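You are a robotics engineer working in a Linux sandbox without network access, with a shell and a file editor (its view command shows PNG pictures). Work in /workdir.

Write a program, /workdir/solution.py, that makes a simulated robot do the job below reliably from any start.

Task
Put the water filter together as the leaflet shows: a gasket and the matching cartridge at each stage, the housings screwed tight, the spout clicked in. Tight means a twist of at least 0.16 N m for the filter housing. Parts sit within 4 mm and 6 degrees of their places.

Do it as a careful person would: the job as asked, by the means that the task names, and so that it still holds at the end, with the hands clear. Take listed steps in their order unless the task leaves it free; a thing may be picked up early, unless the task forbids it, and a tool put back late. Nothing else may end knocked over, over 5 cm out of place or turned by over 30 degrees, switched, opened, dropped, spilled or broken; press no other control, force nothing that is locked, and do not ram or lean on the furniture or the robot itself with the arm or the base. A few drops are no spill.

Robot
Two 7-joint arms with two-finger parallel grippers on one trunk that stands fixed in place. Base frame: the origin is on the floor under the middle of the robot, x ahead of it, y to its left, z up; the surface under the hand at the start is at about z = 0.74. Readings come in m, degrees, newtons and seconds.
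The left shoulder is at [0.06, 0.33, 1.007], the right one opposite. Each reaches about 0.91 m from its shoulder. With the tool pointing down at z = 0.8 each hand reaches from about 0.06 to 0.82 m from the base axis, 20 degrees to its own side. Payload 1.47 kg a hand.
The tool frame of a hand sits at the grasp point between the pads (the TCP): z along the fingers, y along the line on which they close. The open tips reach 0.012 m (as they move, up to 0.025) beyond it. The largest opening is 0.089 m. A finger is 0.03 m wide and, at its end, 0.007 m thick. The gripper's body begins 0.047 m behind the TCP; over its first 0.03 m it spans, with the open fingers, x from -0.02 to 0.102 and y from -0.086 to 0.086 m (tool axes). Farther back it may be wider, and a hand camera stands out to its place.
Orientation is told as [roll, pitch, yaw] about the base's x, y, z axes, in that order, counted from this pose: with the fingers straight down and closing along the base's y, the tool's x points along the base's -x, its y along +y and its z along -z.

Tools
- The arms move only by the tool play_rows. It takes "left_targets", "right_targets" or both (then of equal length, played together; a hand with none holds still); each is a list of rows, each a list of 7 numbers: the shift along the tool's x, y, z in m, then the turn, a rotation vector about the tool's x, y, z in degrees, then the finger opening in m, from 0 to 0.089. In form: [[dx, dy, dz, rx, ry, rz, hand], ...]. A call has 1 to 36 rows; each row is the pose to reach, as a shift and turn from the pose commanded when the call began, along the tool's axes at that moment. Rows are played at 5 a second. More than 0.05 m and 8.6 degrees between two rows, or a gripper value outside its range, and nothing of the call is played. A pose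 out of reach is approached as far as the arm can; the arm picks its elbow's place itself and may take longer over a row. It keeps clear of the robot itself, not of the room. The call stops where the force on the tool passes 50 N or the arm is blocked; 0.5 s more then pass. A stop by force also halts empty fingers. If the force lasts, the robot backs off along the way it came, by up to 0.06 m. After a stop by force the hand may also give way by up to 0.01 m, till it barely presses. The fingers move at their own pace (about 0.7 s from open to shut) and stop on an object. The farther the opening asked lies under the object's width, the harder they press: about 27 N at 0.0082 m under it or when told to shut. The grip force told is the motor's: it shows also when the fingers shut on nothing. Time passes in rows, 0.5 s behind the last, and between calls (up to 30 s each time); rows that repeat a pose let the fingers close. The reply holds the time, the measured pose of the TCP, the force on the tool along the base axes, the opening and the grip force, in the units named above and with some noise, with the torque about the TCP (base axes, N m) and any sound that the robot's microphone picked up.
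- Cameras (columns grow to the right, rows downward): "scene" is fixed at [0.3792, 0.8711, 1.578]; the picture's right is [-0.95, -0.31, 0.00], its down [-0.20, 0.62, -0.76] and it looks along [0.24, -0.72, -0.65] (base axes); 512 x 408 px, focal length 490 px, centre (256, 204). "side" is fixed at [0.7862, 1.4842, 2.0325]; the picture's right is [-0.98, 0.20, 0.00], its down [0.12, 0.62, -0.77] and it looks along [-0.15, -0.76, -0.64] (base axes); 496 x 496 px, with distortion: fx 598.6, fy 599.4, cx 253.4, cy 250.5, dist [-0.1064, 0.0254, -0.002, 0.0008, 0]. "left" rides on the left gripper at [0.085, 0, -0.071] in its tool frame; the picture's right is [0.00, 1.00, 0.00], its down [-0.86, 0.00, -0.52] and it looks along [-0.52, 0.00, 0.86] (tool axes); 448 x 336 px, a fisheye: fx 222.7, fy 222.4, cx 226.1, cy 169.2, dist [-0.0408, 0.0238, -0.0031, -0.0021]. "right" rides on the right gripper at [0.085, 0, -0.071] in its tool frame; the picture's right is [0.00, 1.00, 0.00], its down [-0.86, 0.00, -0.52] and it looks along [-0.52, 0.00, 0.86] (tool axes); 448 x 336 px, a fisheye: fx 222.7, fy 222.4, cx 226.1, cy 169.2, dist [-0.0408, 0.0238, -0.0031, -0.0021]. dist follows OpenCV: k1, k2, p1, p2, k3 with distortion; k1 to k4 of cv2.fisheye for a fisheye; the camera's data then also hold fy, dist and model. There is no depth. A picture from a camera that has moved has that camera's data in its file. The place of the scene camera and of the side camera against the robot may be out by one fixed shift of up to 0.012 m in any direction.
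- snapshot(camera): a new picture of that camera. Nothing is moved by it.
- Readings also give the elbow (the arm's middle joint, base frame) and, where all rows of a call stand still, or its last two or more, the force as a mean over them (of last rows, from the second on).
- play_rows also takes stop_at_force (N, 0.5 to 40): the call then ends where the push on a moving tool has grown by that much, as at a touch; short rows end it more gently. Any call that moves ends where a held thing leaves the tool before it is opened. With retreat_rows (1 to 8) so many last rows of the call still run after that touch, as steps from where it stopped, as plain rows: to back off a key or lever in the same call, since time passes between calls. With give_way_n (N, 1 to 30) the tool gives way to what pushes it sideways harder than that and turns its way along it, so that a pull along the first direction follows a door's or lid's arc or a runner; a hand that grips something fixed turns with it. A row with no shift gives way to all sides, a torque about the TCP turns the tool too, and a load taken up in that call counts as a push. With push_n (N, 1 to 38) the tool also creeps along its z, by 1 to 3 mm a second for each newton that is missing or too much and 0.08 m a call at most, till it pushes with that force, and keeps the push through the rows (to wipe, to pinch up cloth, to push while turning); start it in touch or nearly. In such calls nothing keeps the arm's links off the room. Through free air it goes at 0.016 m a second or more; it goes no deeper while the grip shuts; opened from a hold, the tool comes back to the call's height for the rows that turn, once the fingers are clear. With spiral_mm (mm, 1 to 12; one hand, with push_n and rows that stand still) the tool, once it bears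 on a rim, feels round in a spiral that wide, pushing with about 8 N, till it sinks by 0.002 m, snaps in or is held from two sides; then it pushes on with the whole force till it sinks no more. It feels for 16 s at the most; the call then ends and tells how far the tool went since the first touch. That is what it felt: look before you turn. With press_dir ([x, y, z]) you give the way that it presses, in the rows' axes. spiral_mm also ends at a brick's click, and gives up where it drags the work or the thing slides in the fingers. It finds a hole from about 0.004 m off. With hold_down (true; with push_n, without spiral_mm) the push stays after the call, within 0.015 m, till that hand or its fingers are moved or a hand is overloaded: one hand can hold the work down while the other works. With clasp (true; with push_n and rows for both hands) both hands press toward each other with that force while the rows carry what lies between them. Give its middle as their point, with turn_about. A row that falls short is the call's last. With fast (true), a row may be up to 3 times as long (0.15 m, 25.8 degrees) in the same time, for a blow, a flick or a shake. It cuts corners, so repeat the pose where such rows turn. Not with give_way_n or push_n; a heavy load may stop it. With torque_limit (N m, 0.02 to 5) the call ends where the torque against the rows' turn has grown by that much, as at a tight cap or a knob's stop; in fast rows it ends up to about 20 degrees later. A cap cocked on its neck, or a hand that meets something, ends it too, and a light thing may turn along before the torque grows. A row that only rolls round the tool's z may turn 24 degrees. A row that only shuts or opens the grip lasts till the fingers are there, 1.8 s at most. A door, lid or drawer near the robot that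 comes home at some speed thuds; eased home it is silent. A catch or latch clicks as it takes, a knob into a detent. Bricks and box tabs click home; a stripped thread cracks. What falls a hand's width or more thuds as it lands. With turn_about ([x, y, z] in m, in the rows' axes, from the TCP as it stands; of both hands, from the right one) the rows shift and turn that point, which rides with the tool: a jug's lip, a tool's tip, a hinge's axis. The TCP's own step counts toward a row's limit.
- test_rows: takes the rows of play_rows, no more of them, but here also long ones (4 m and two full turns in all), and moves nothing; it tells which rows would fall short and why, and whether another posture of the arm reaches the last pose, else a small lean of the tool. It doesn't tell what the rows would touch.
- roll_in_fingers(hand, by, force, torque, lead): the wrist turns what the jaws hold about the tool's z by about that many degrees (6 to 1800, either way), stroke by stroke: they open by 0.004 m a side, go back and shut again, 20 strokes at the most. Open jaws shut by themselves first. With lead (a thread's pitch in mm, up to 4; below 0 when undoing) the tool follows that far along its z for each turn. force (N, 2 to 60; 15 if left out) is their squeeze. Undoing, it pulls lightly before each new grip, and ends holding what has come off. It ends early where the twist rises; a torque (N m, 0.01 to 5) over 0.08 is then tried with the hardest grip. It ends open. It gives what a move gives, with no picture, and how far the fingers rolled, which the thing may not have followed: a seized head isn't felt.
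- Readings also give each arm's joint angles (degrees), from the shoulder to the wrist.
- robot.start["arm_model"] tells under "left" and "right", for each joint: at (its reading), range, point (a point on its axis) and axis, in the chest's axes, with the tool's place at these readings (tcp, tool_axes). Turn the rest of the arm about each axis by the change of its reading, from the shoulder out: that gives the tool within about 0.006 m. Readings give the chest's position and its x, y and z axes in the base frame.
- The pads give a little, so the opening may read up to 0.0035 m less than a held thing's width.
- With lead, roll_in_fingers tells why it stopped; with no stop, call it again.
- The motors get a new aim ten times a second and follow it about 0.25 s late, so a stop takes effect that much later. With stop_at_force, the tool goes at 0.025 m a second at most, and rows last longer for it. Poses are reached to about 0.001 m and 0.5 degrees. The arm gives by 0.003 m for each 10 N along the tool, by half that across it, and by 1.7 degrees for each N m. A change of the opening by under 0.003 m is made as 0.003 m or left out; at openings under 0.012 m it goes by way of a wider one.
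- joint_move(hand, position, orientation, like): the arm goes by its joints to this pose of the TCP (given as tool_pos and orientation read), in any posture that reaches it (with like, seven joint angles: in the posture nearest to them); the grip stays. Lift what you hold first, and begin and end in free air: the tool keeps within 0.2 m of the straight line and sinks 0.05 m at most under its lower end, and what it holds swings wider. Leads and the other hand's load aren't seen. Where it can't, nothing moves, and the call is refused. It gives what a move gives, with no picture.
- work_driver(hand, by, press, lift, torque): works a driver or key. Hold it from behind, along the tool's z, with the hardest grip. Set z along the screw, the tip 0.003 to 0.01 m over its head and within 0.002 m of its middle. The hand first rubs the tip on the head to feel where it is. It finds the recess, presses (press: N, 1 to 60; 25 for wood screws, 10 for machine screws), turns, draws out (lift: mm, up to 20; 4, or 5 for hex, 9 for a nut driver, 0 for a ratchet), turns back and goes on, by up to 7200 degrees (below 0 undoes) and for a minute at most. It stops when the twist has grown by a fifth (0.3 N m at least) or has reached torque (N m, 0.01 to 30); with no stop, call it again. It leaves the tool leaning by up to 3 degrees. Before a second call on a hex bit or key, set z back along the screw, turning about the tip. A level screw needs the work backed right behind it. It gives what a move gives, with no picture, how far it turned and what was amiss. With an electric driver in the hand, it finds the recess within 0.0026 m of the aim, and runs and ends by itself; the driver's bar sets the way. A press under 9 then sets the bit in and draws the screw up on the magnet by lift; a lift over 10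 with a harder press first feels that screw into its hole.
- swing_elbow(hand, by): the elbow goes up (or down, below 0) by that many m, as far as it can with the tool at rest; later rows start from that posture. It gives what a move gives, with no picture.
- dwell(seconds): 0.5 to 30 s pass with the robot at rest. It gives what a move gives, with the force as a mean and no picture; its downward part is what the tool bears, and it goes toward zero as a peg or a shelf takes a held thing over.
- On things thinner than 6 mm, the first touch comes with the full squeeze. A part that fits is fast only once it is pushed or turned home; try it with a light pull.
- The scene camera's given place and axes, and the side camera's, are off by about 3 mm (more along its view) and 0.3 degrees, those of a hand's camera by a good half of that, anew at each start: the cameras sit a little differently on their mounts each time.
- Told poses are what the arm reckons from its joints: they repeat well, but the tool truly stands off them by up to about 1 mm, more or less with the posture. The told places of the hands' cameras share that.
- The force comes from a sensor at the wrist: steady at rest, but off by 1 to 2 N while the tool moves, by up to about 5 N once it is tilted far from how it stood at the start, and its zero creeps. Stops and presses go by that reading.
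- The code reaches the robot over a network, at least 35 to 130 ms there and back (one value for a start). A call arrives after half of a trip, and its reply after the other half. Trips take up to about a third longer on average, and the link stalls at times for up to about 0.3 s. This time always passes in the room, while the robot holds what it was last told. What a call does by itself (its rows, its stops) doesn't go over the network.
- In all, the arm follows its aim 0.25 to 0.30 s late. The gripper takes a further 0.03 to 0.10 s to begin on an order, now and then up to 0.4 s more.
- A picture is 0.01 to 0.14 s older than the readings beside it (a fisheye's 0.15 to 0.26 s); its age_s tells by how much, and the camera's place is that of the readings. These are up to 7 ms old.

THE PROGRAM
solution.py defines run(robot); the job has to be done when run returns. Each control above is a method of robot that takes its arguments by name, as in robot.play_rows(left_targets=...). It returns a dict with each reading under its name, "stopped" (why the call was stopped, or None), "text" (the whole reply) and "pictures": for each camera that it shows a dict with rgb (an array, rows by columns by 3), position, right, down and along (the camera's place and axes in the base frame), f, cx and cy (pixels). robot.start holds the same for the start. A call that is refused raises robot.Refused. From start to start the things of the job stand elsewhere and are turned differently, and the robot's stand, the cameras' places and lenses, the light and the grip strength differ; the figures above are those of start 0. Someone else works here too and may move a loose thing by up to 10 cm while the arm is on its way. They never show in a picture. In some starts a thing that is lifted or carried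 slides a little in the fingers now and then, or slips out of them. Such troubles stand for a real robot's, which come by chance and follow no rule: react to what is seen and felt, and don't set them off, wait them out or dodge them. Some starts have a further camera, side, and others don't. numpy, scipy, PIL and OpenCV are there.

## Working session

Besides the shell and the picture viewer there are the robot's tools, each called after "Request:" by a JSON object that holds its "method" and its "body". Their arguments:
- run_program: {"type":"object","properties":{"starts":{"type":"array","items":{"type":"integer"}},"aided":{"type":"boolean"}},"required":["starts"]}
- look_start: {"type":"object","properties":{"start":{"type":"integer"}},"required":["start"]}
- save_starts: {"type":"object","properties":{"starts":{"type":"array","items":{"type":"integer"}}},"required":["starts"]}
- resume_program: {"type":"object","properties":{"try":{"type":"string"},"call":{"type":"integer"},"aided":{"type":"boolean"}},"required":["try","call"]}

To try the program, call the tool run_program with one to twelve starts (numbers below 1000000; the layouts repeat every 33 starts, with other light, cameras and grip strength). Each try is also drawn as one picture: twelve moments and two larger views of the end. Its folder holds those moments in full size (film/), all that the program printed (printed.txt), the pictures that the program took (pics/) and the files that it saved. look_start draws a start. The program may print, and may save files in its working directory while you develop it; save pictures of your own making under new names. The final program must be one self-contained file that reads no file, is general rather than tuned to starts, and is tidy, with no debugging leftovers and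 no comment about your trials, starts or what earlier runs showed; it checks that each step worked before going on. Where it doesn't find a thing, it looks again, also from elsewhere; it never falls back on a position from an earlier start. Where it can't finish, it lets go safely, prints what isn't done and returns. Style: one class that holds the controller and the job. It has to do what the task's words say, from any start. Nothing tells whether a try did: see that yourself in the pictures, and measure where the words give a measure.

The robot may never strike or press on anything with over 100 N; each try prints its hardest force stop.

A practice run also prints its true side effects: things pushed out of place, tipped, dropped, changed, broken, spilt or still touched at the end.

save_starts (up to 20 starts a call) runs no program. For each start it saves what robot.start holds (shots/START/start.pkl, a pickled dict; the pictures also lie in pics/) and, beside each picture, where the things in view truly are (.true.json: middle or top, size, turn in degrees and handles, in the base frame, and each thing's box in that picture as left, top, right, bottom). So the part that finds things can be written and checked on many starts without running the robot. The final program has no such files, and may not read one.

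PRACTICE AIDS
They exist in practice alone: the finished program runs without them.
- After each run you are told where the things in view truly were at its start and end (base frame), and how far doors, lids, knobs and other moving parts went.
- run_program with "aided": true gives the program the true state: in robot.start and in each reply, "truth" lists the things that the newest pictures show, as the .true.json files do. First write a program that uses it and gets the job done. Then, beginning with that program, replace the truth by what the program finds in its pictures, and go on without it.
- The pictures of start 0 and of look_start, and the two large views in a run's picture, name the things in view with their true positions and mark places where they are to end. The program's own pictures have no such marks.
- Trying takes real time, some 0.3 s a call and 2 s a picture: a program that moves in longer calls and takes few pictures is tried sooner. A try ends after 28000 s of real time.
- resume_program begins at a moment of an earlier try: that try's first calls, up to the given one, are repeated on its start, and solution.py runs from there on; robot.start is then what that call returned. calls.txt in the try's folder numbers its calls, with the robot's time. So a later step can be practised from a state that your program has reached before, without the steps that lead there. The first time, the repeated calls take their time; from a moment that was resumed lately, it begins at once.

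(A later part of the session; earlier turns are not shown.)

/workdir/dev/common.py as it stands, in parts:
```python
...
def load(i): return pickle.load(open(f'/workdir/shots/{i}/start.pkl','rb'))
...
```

View /workdir/view/v1.png

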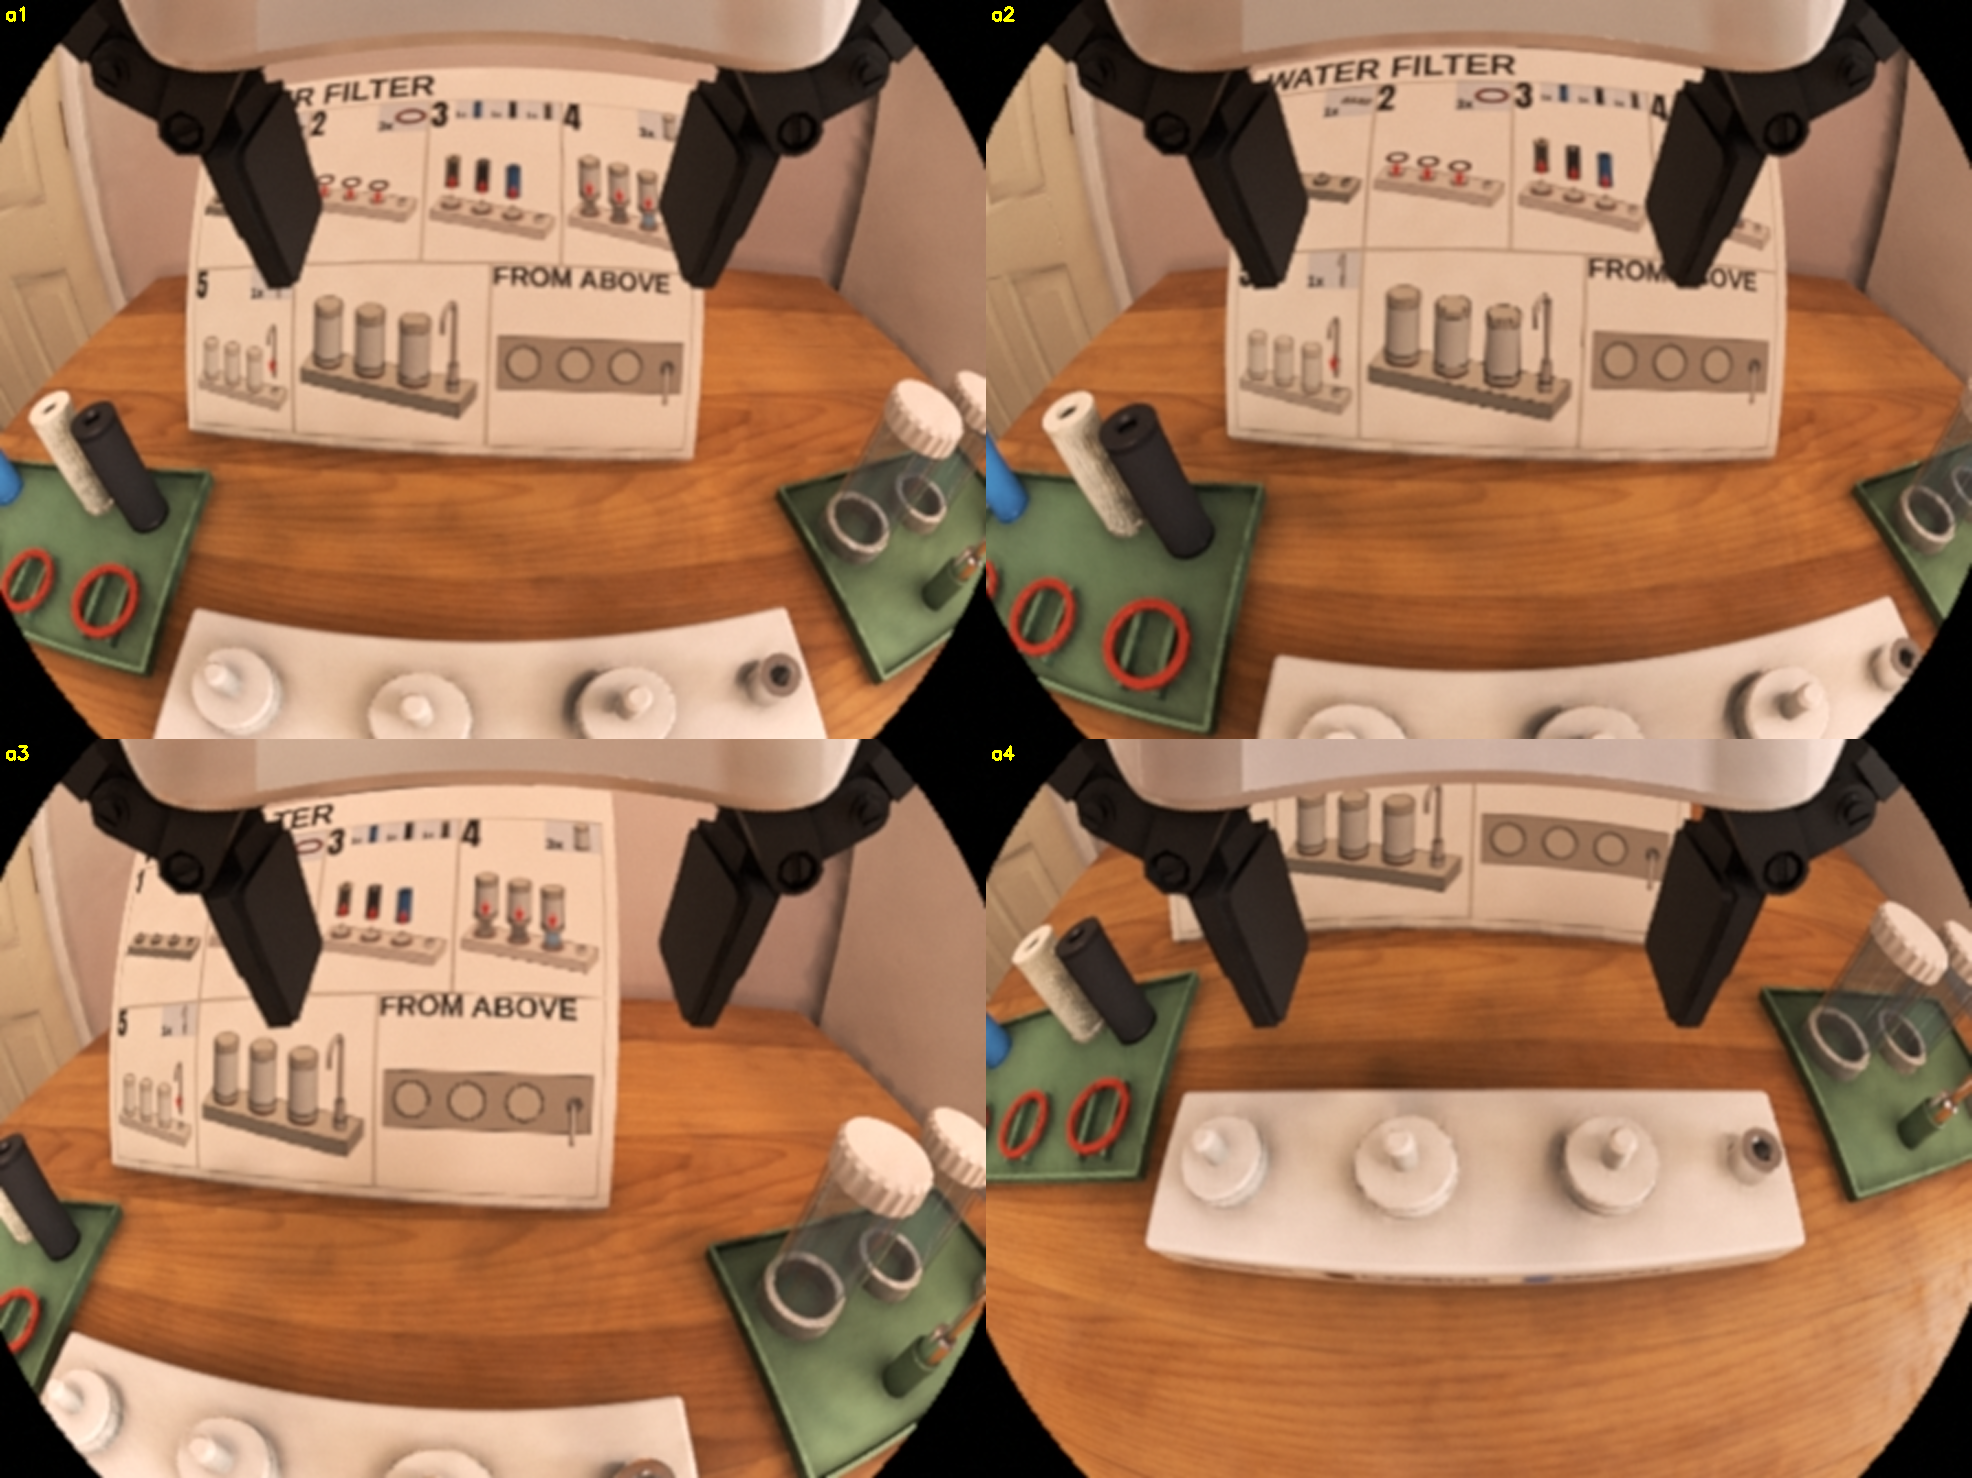

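View /workdir/view/v2.png

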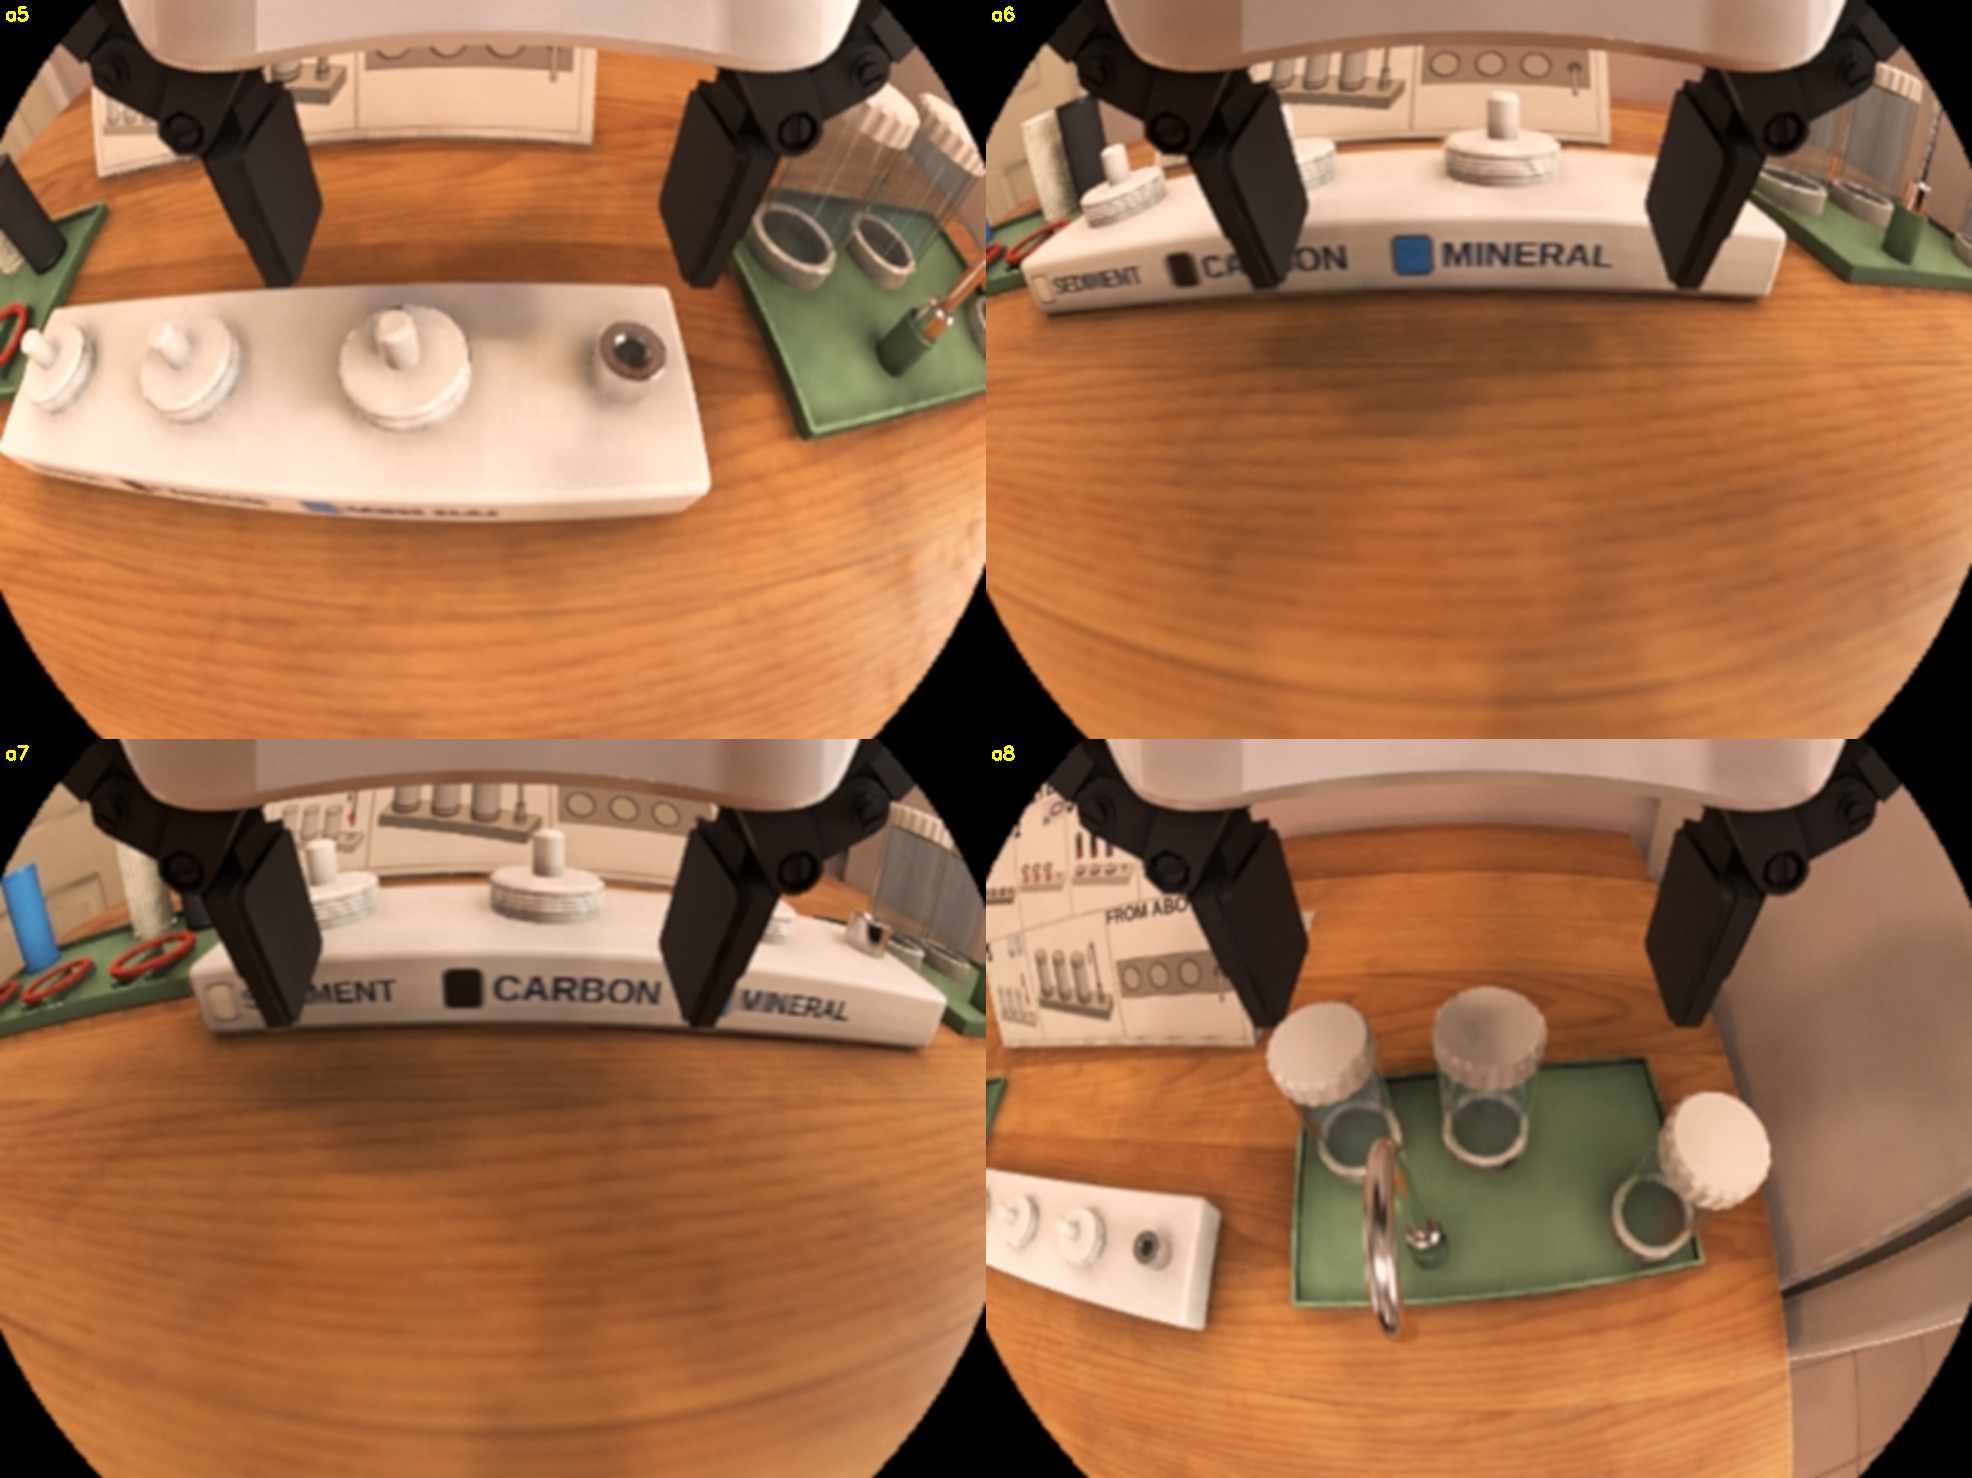

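View /workdir/view/v3.png

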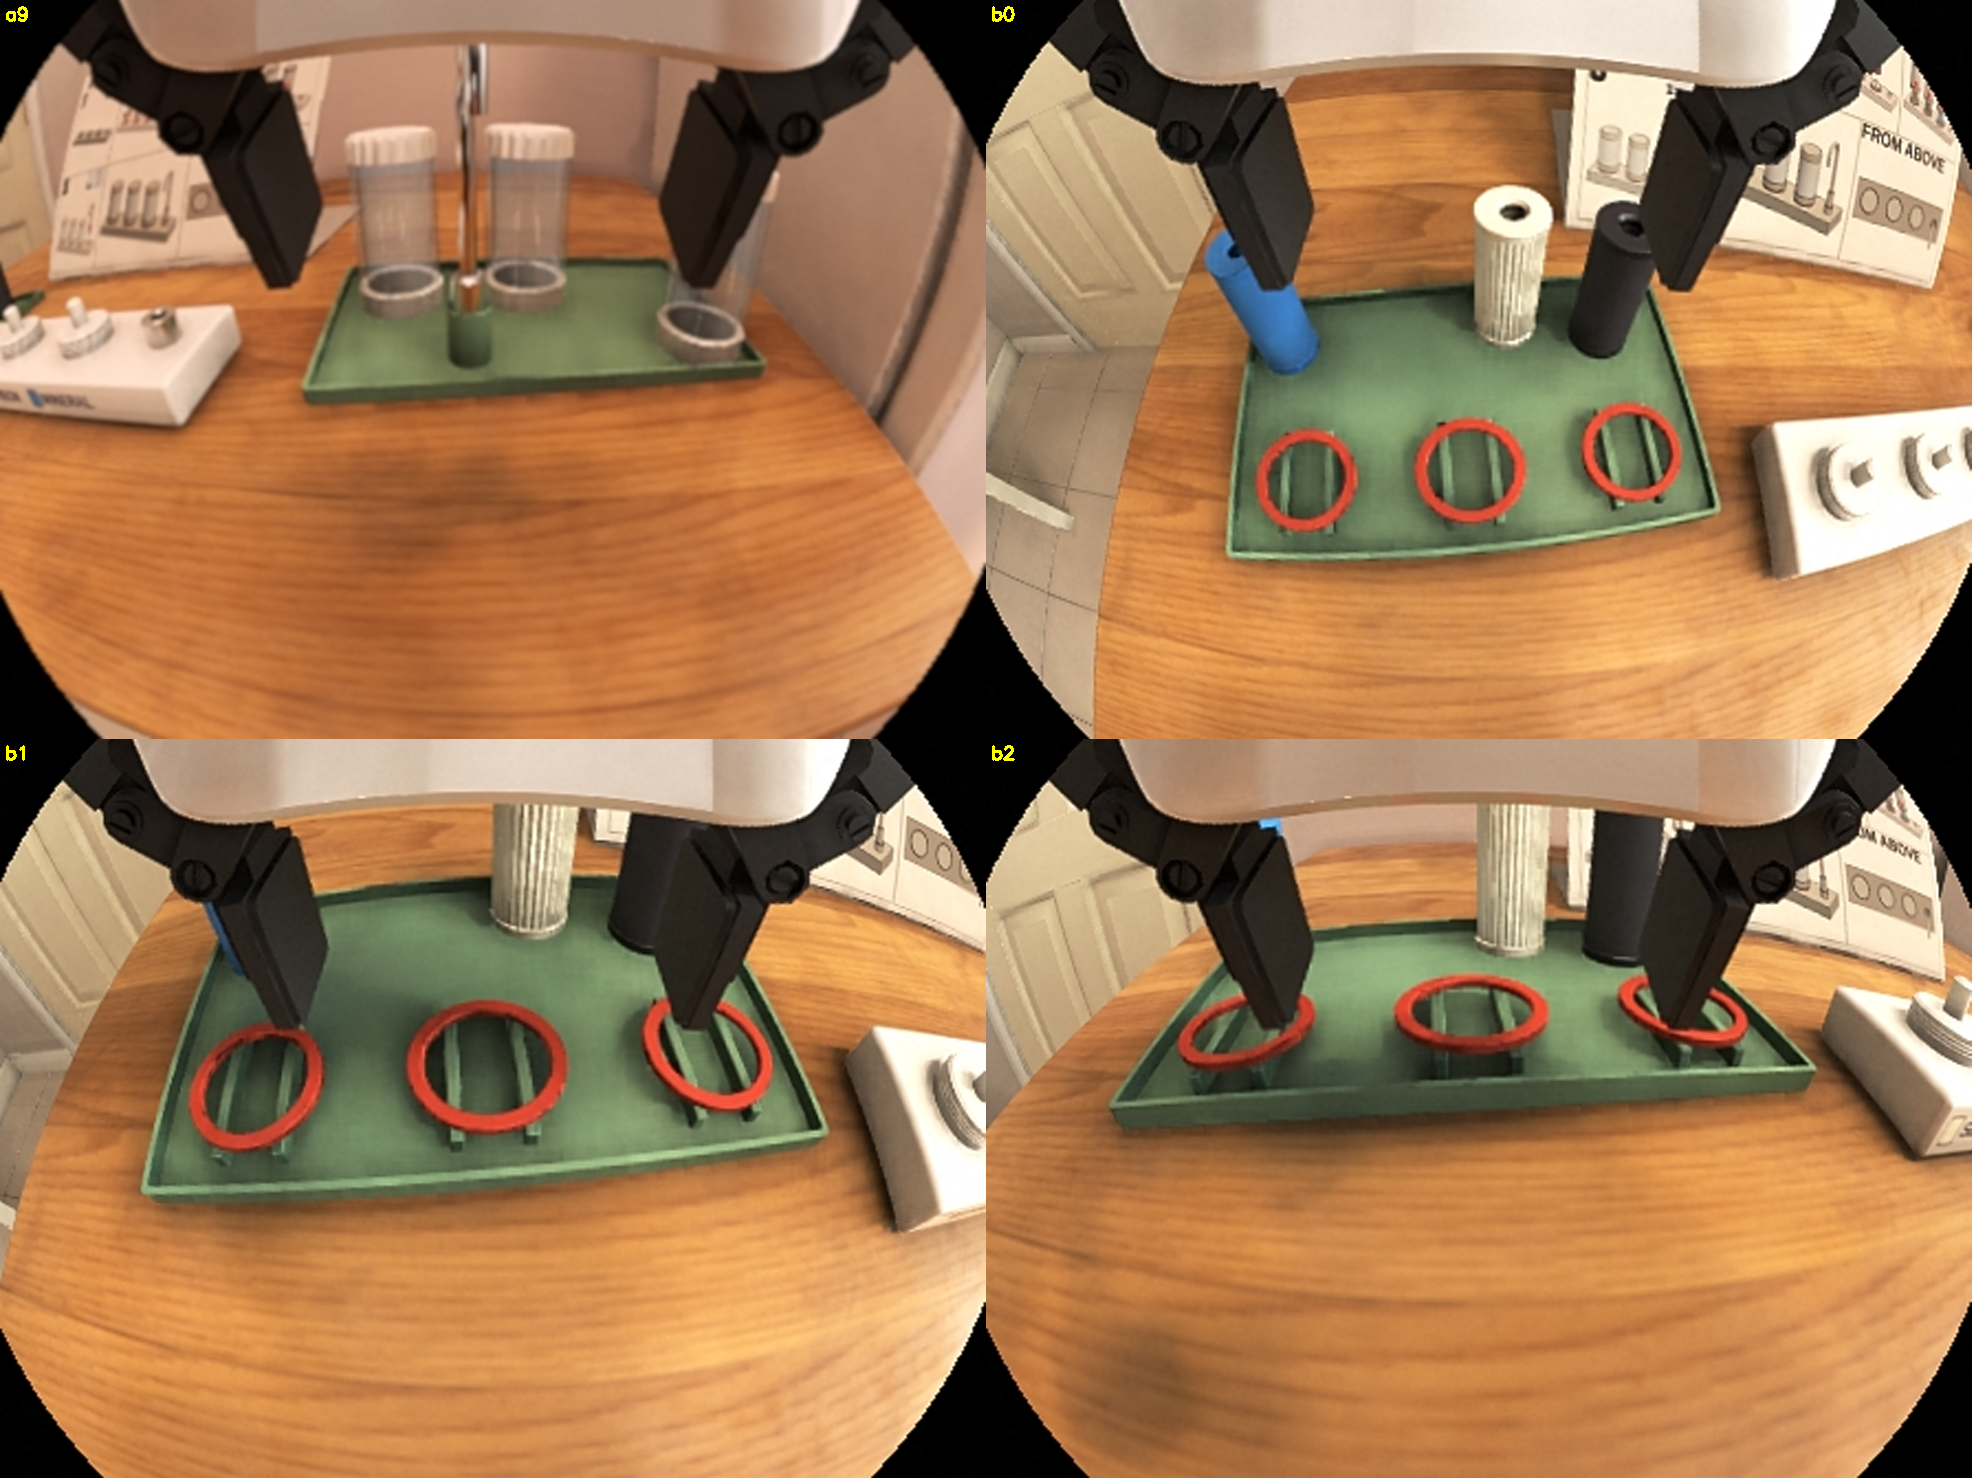

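```bash
cd /workdir; cat > dev/cam.py <<'E'
import numpy as np, cv2, pickle
class Cam:
    def __init__(s,p):
        s.rgb=p['rgb']; s.o=np.array(p['position'],float); s.R=np.array([p['right'],p['down'],p['along']],float)
        s.fx=p['f']; s.fy=p.get('fy',p['f']); s.cx=p['cx']; s.cy=p['cy']; s.model=p.get('model','pinhole'); s.k=np.array(p.get('dist',[0]*5),float)
    def proj(s,P):
        P=np.asarray(P,float); q=(P-s.o)@s.R.T; x,y,z=q[...,0],q[...,1],q[...,2]
        if s.model=='fisheye':
            r=np.hypot(x,y)+1e-12; t=np.arctan2(r,z); t2=t*t; k=s.k
            d=t*(1+t2*(k[0]+t2*(k[1]+t2*(k[2]+t2*k[3]))))/r; u,v=x*d,y*d
        else:
            a,b=x/z,y/z; r2=a*a+b*b; k=s.k; g=1+r2*(k[0]+r2*(k[1]+r2*k[4]))
            u=a*g+2*k[2]*a*b+k[3]*(r2+2*a*a); v=b*g+k[2]*(r2+2*b*b)+2*k[3]*a*b
        return np.stack([u*s.fx+s.cx,v*s.fy+s.cy],-1)
    def ray(s,uv):
        uv=np.asarray(uv,float); a=(uv[...,0]-s.cx)/s.fx; b=(uv[...,1]-s.cy)/s.fy; k=s.k
        if s.model=='fisheye':
            d=np.hypot(a,b)+1e-12; t=d.copy()
            for _ in range(10):
                t2=t*t; t=d/(1+t2*(k[0]+t2*(k[1]+t2*(k[2]+t2*k[3]))))
            q=np.stack([a/d*np.sin(t),b/d*np.sin(t),np.cos(t)],-1)
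        else:
            x,y=a.copy(),b.copy()
            for _ in range(10):
                r2=x*x+y*y; g=1+r2*(k[0]+r2*(k[1]+r2*k[4]))
                x,y=(a-2*k[2]*x*y-k[3]*(r2+2*x*x))/g,(b-k[2]*(r2+2*y*y)-2*k[3]*x*y)/g
            q=np.stack([x,y,np.ones_like(x)],-1); q/=np.linalg.norm(q,axis=-1,keepdims=True)
        return q@s.R
    def onz(s,uv,z):
        d=s.ray(uv); return s.o+d*((z-s.o[2])/d[...,2])[...,None]
    def plane(s,org,ex,ey,nx,ny,res):
        I,J=np.meshgrid(np.arange(nx),np.arange(ny))
        P=np.array(org)+res*(I[...,None]*np.array(ex)+J[...,None]*np.array(ey))
        m=s.proj(P).astype(np.float32)
        return cv2.remap(s.rgb,m[...,0],m[...,1],cv2.INTER_CUBIC)
def ld(f): return Cam(pickle.load(open(f,'rb'))['pic'])
def tri(obs):
    A=np.zeros((3,3)); b=np.zeros(3)
    for c,uv in obs:
        d=c.ray(np.array(uv,float)); M=np.eye(3)-np.outer(d,d); A+=M; b+=M@c.o
    P=np.linalg.solve(A,b)
    return P,[np.round(c.proj(P)-uv,1) for c,uv in obs]
def ortho(c,x0,x1,y0,y1,z,res=0.00025,grid=0.01):
    """top view: up=+x, left=+y"""
    nx=int((y1-y0)/res); ny=int((x1-x0)/res)
    im=c.plane([x1,y1,z],[0,-1,0],[-1,0,0],nx,ny,res)[:,:,::-1].copy()
    if grid:
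        for y in np.arange(np.ceil(y0/grid)*grid,y1,grid):
            i=int(round((y1-y)/res)); cv2.line(im,(i,0),(i,8),(0,255,0),1); cv2.putText(im,f'{y*1000:.0f}',(i-12,20),0,0.35,(0,90,0),1)
        for x in np.arange(np.ceil(x0/grid)*grid,x1,grid):
            j=int(round((x1-x)/res)); cv2.line(im,(0,j),(8,j),(0,255,0),1); cv2.putText(im,f'{x*1000:.0f}',(10,j+4),0,0.35,(0,90,0),1)
    return im
def front(c,y0,y1,z0,z1,x,res=0.00025,grid=0.01):
    nx=int((y1-y0)/res); ny=int((z1-z0)/res)
    im=c.plane([x,y1,z1],[0,-1,0],[0,0,-1],nx,ny,res)[:,:,::-1].copy()
    if grid:
        for y in np.arange(np.ceil(y0/grid)*grid,y1,grid):
            i=int(round((y1-y)/res)); cv2.line(im,(i,0),(i,8),(0,255,0),1); cv2.putText(im,f'{y*1000:.0f}',(i-12,20),0,0.35,(0,90,0),1)
        for z in np.arange(np.ceil(z0/grid)*grid,z1,grid):
            j=int(round((z1-z)/res)); cv2.line(im,(0,j),(8,j),(0,255,0),1); cv2.putText(im,f'{z*1000:.0f}',(10,j+4),0,0.35,(0,90,0),1)
    return im
E
cd dev; python3 - <<'E'
from cam import *
d='../runs/003_start0/'
C={n:ld(d+n+'.pkl') for n in 'a0 a1 a2 a3 a4 a5 a6 a7 a8 a9 b0 b1 b2'.split()}
ims=[ortho(C[n],0.59,0.70,-0.19,0.17,z,0.0002) for n,z in (('a4',0.775),('a5',0.775))]
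ims+= [front(C[n],-0.19,0.17,0.73,0.815,x,0.0002) for n,x in (('a6',0.645),('a7',0.6))]
cv2.imwrite('../view/v1.png',np.vstack(ims))
E
```

```text
(no output)
```

View /workdir/view/v1.png

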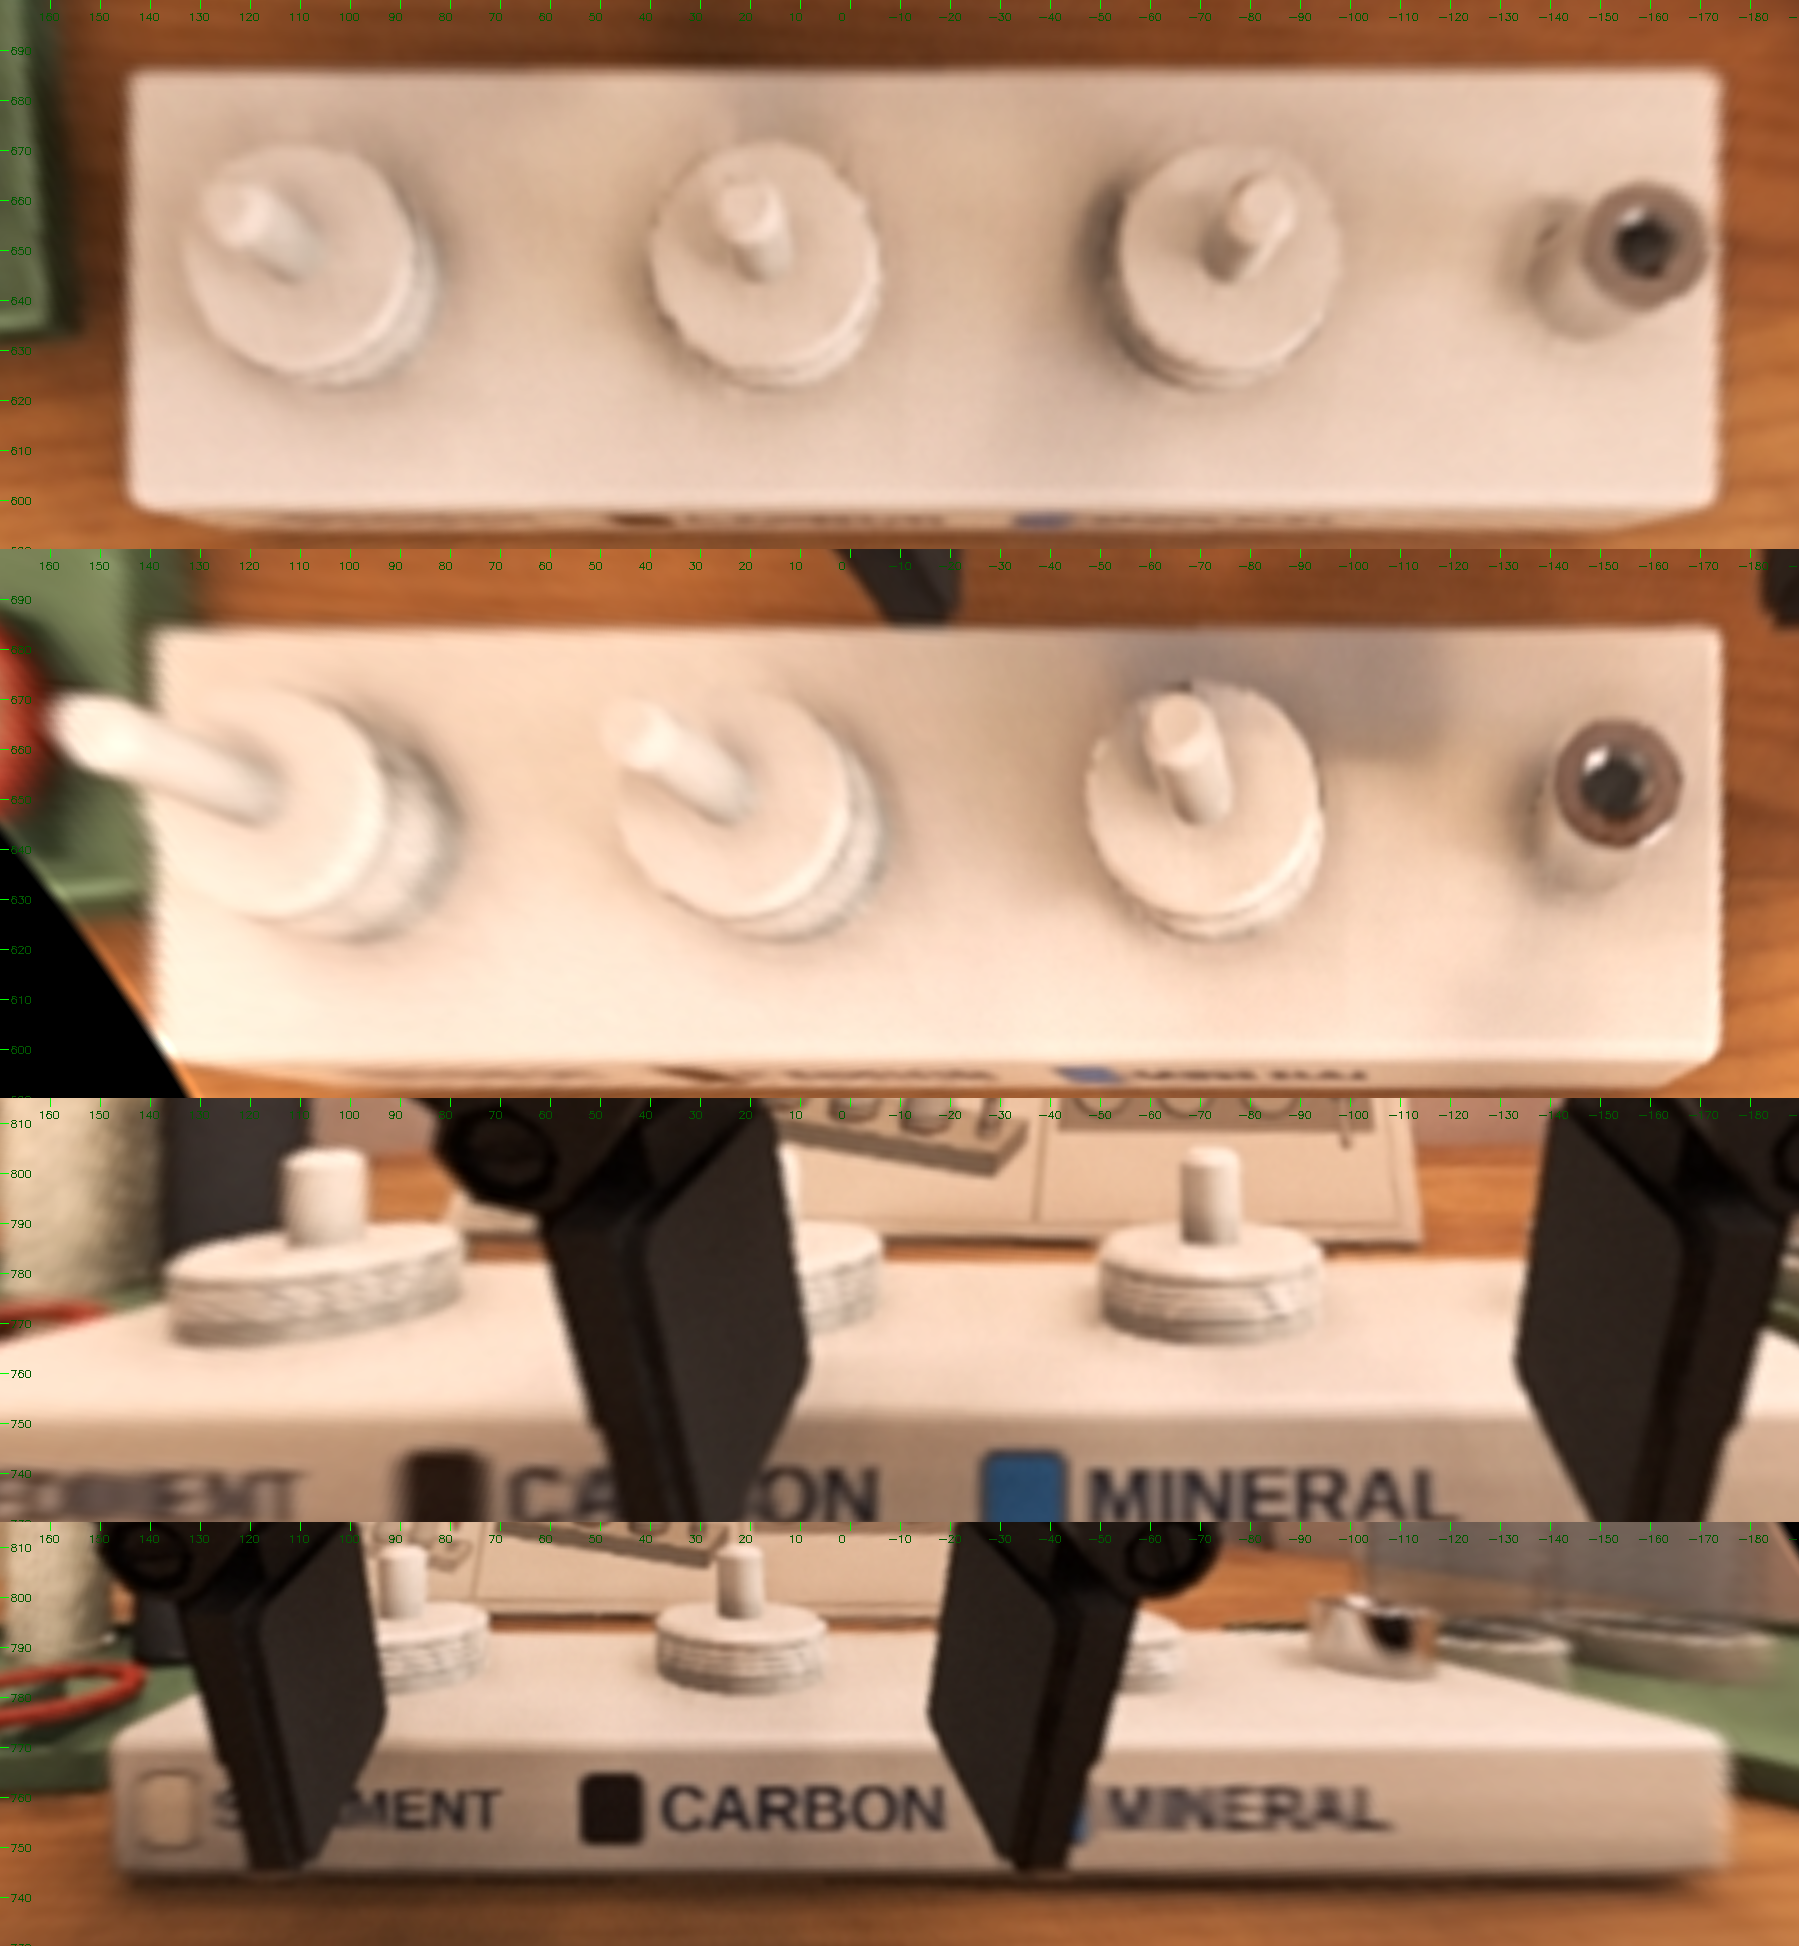

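```bash
cd /workdir/dev; python3 - <<'E'
from cam import *
d='../runs/003_start0/'
C={n:ld(d+n+'.pkl') for n in 'a0 a1 a2 a3 a4 a5 a6 a7 a8 a9 b0 b1 b2'.split()}
a=[ortho(C['b0'],0.63,0.72,0.27,0.37,0.757,0.0002),ortho(C['b1'],0.63,0.72,0.27,0.37,0.757,0.0002),ortho(C['b0'],0.73,0.82,0.25,0.35,0.839,0.0002)]
a=[cv2.resize(x,(500,450)) for x in a]
b=[front(C['a9'],-0.41,-0.23,0.73,0.95,0.665,0.0003), front(C['a9'],-0.41,-0.23,0.73,0.95,0.75,0.0003)]
b=np.hstack(b); b=cv2.copyMakeBorder(b,0,0,0,1500-b.shape[1],0)
c=[ortho(C['a8'],0.64,0.80,-0.52,-0.23,0.865,0.0004),ortho(C['a8'],0.57,0.73,-0.52,-0.23,0.925,0.0004)]
c=[cv2.resize(x,(725,400)) for x in c]
c=np.hstack(c); c=cv2.copyMakeBorder(c,0,0,0,1500-c.shape[1],0)
cv2.imwrite('../view/v1.png',np.vstack([np.hstack(a),b,c]))
E
```

```text
(no output)
```

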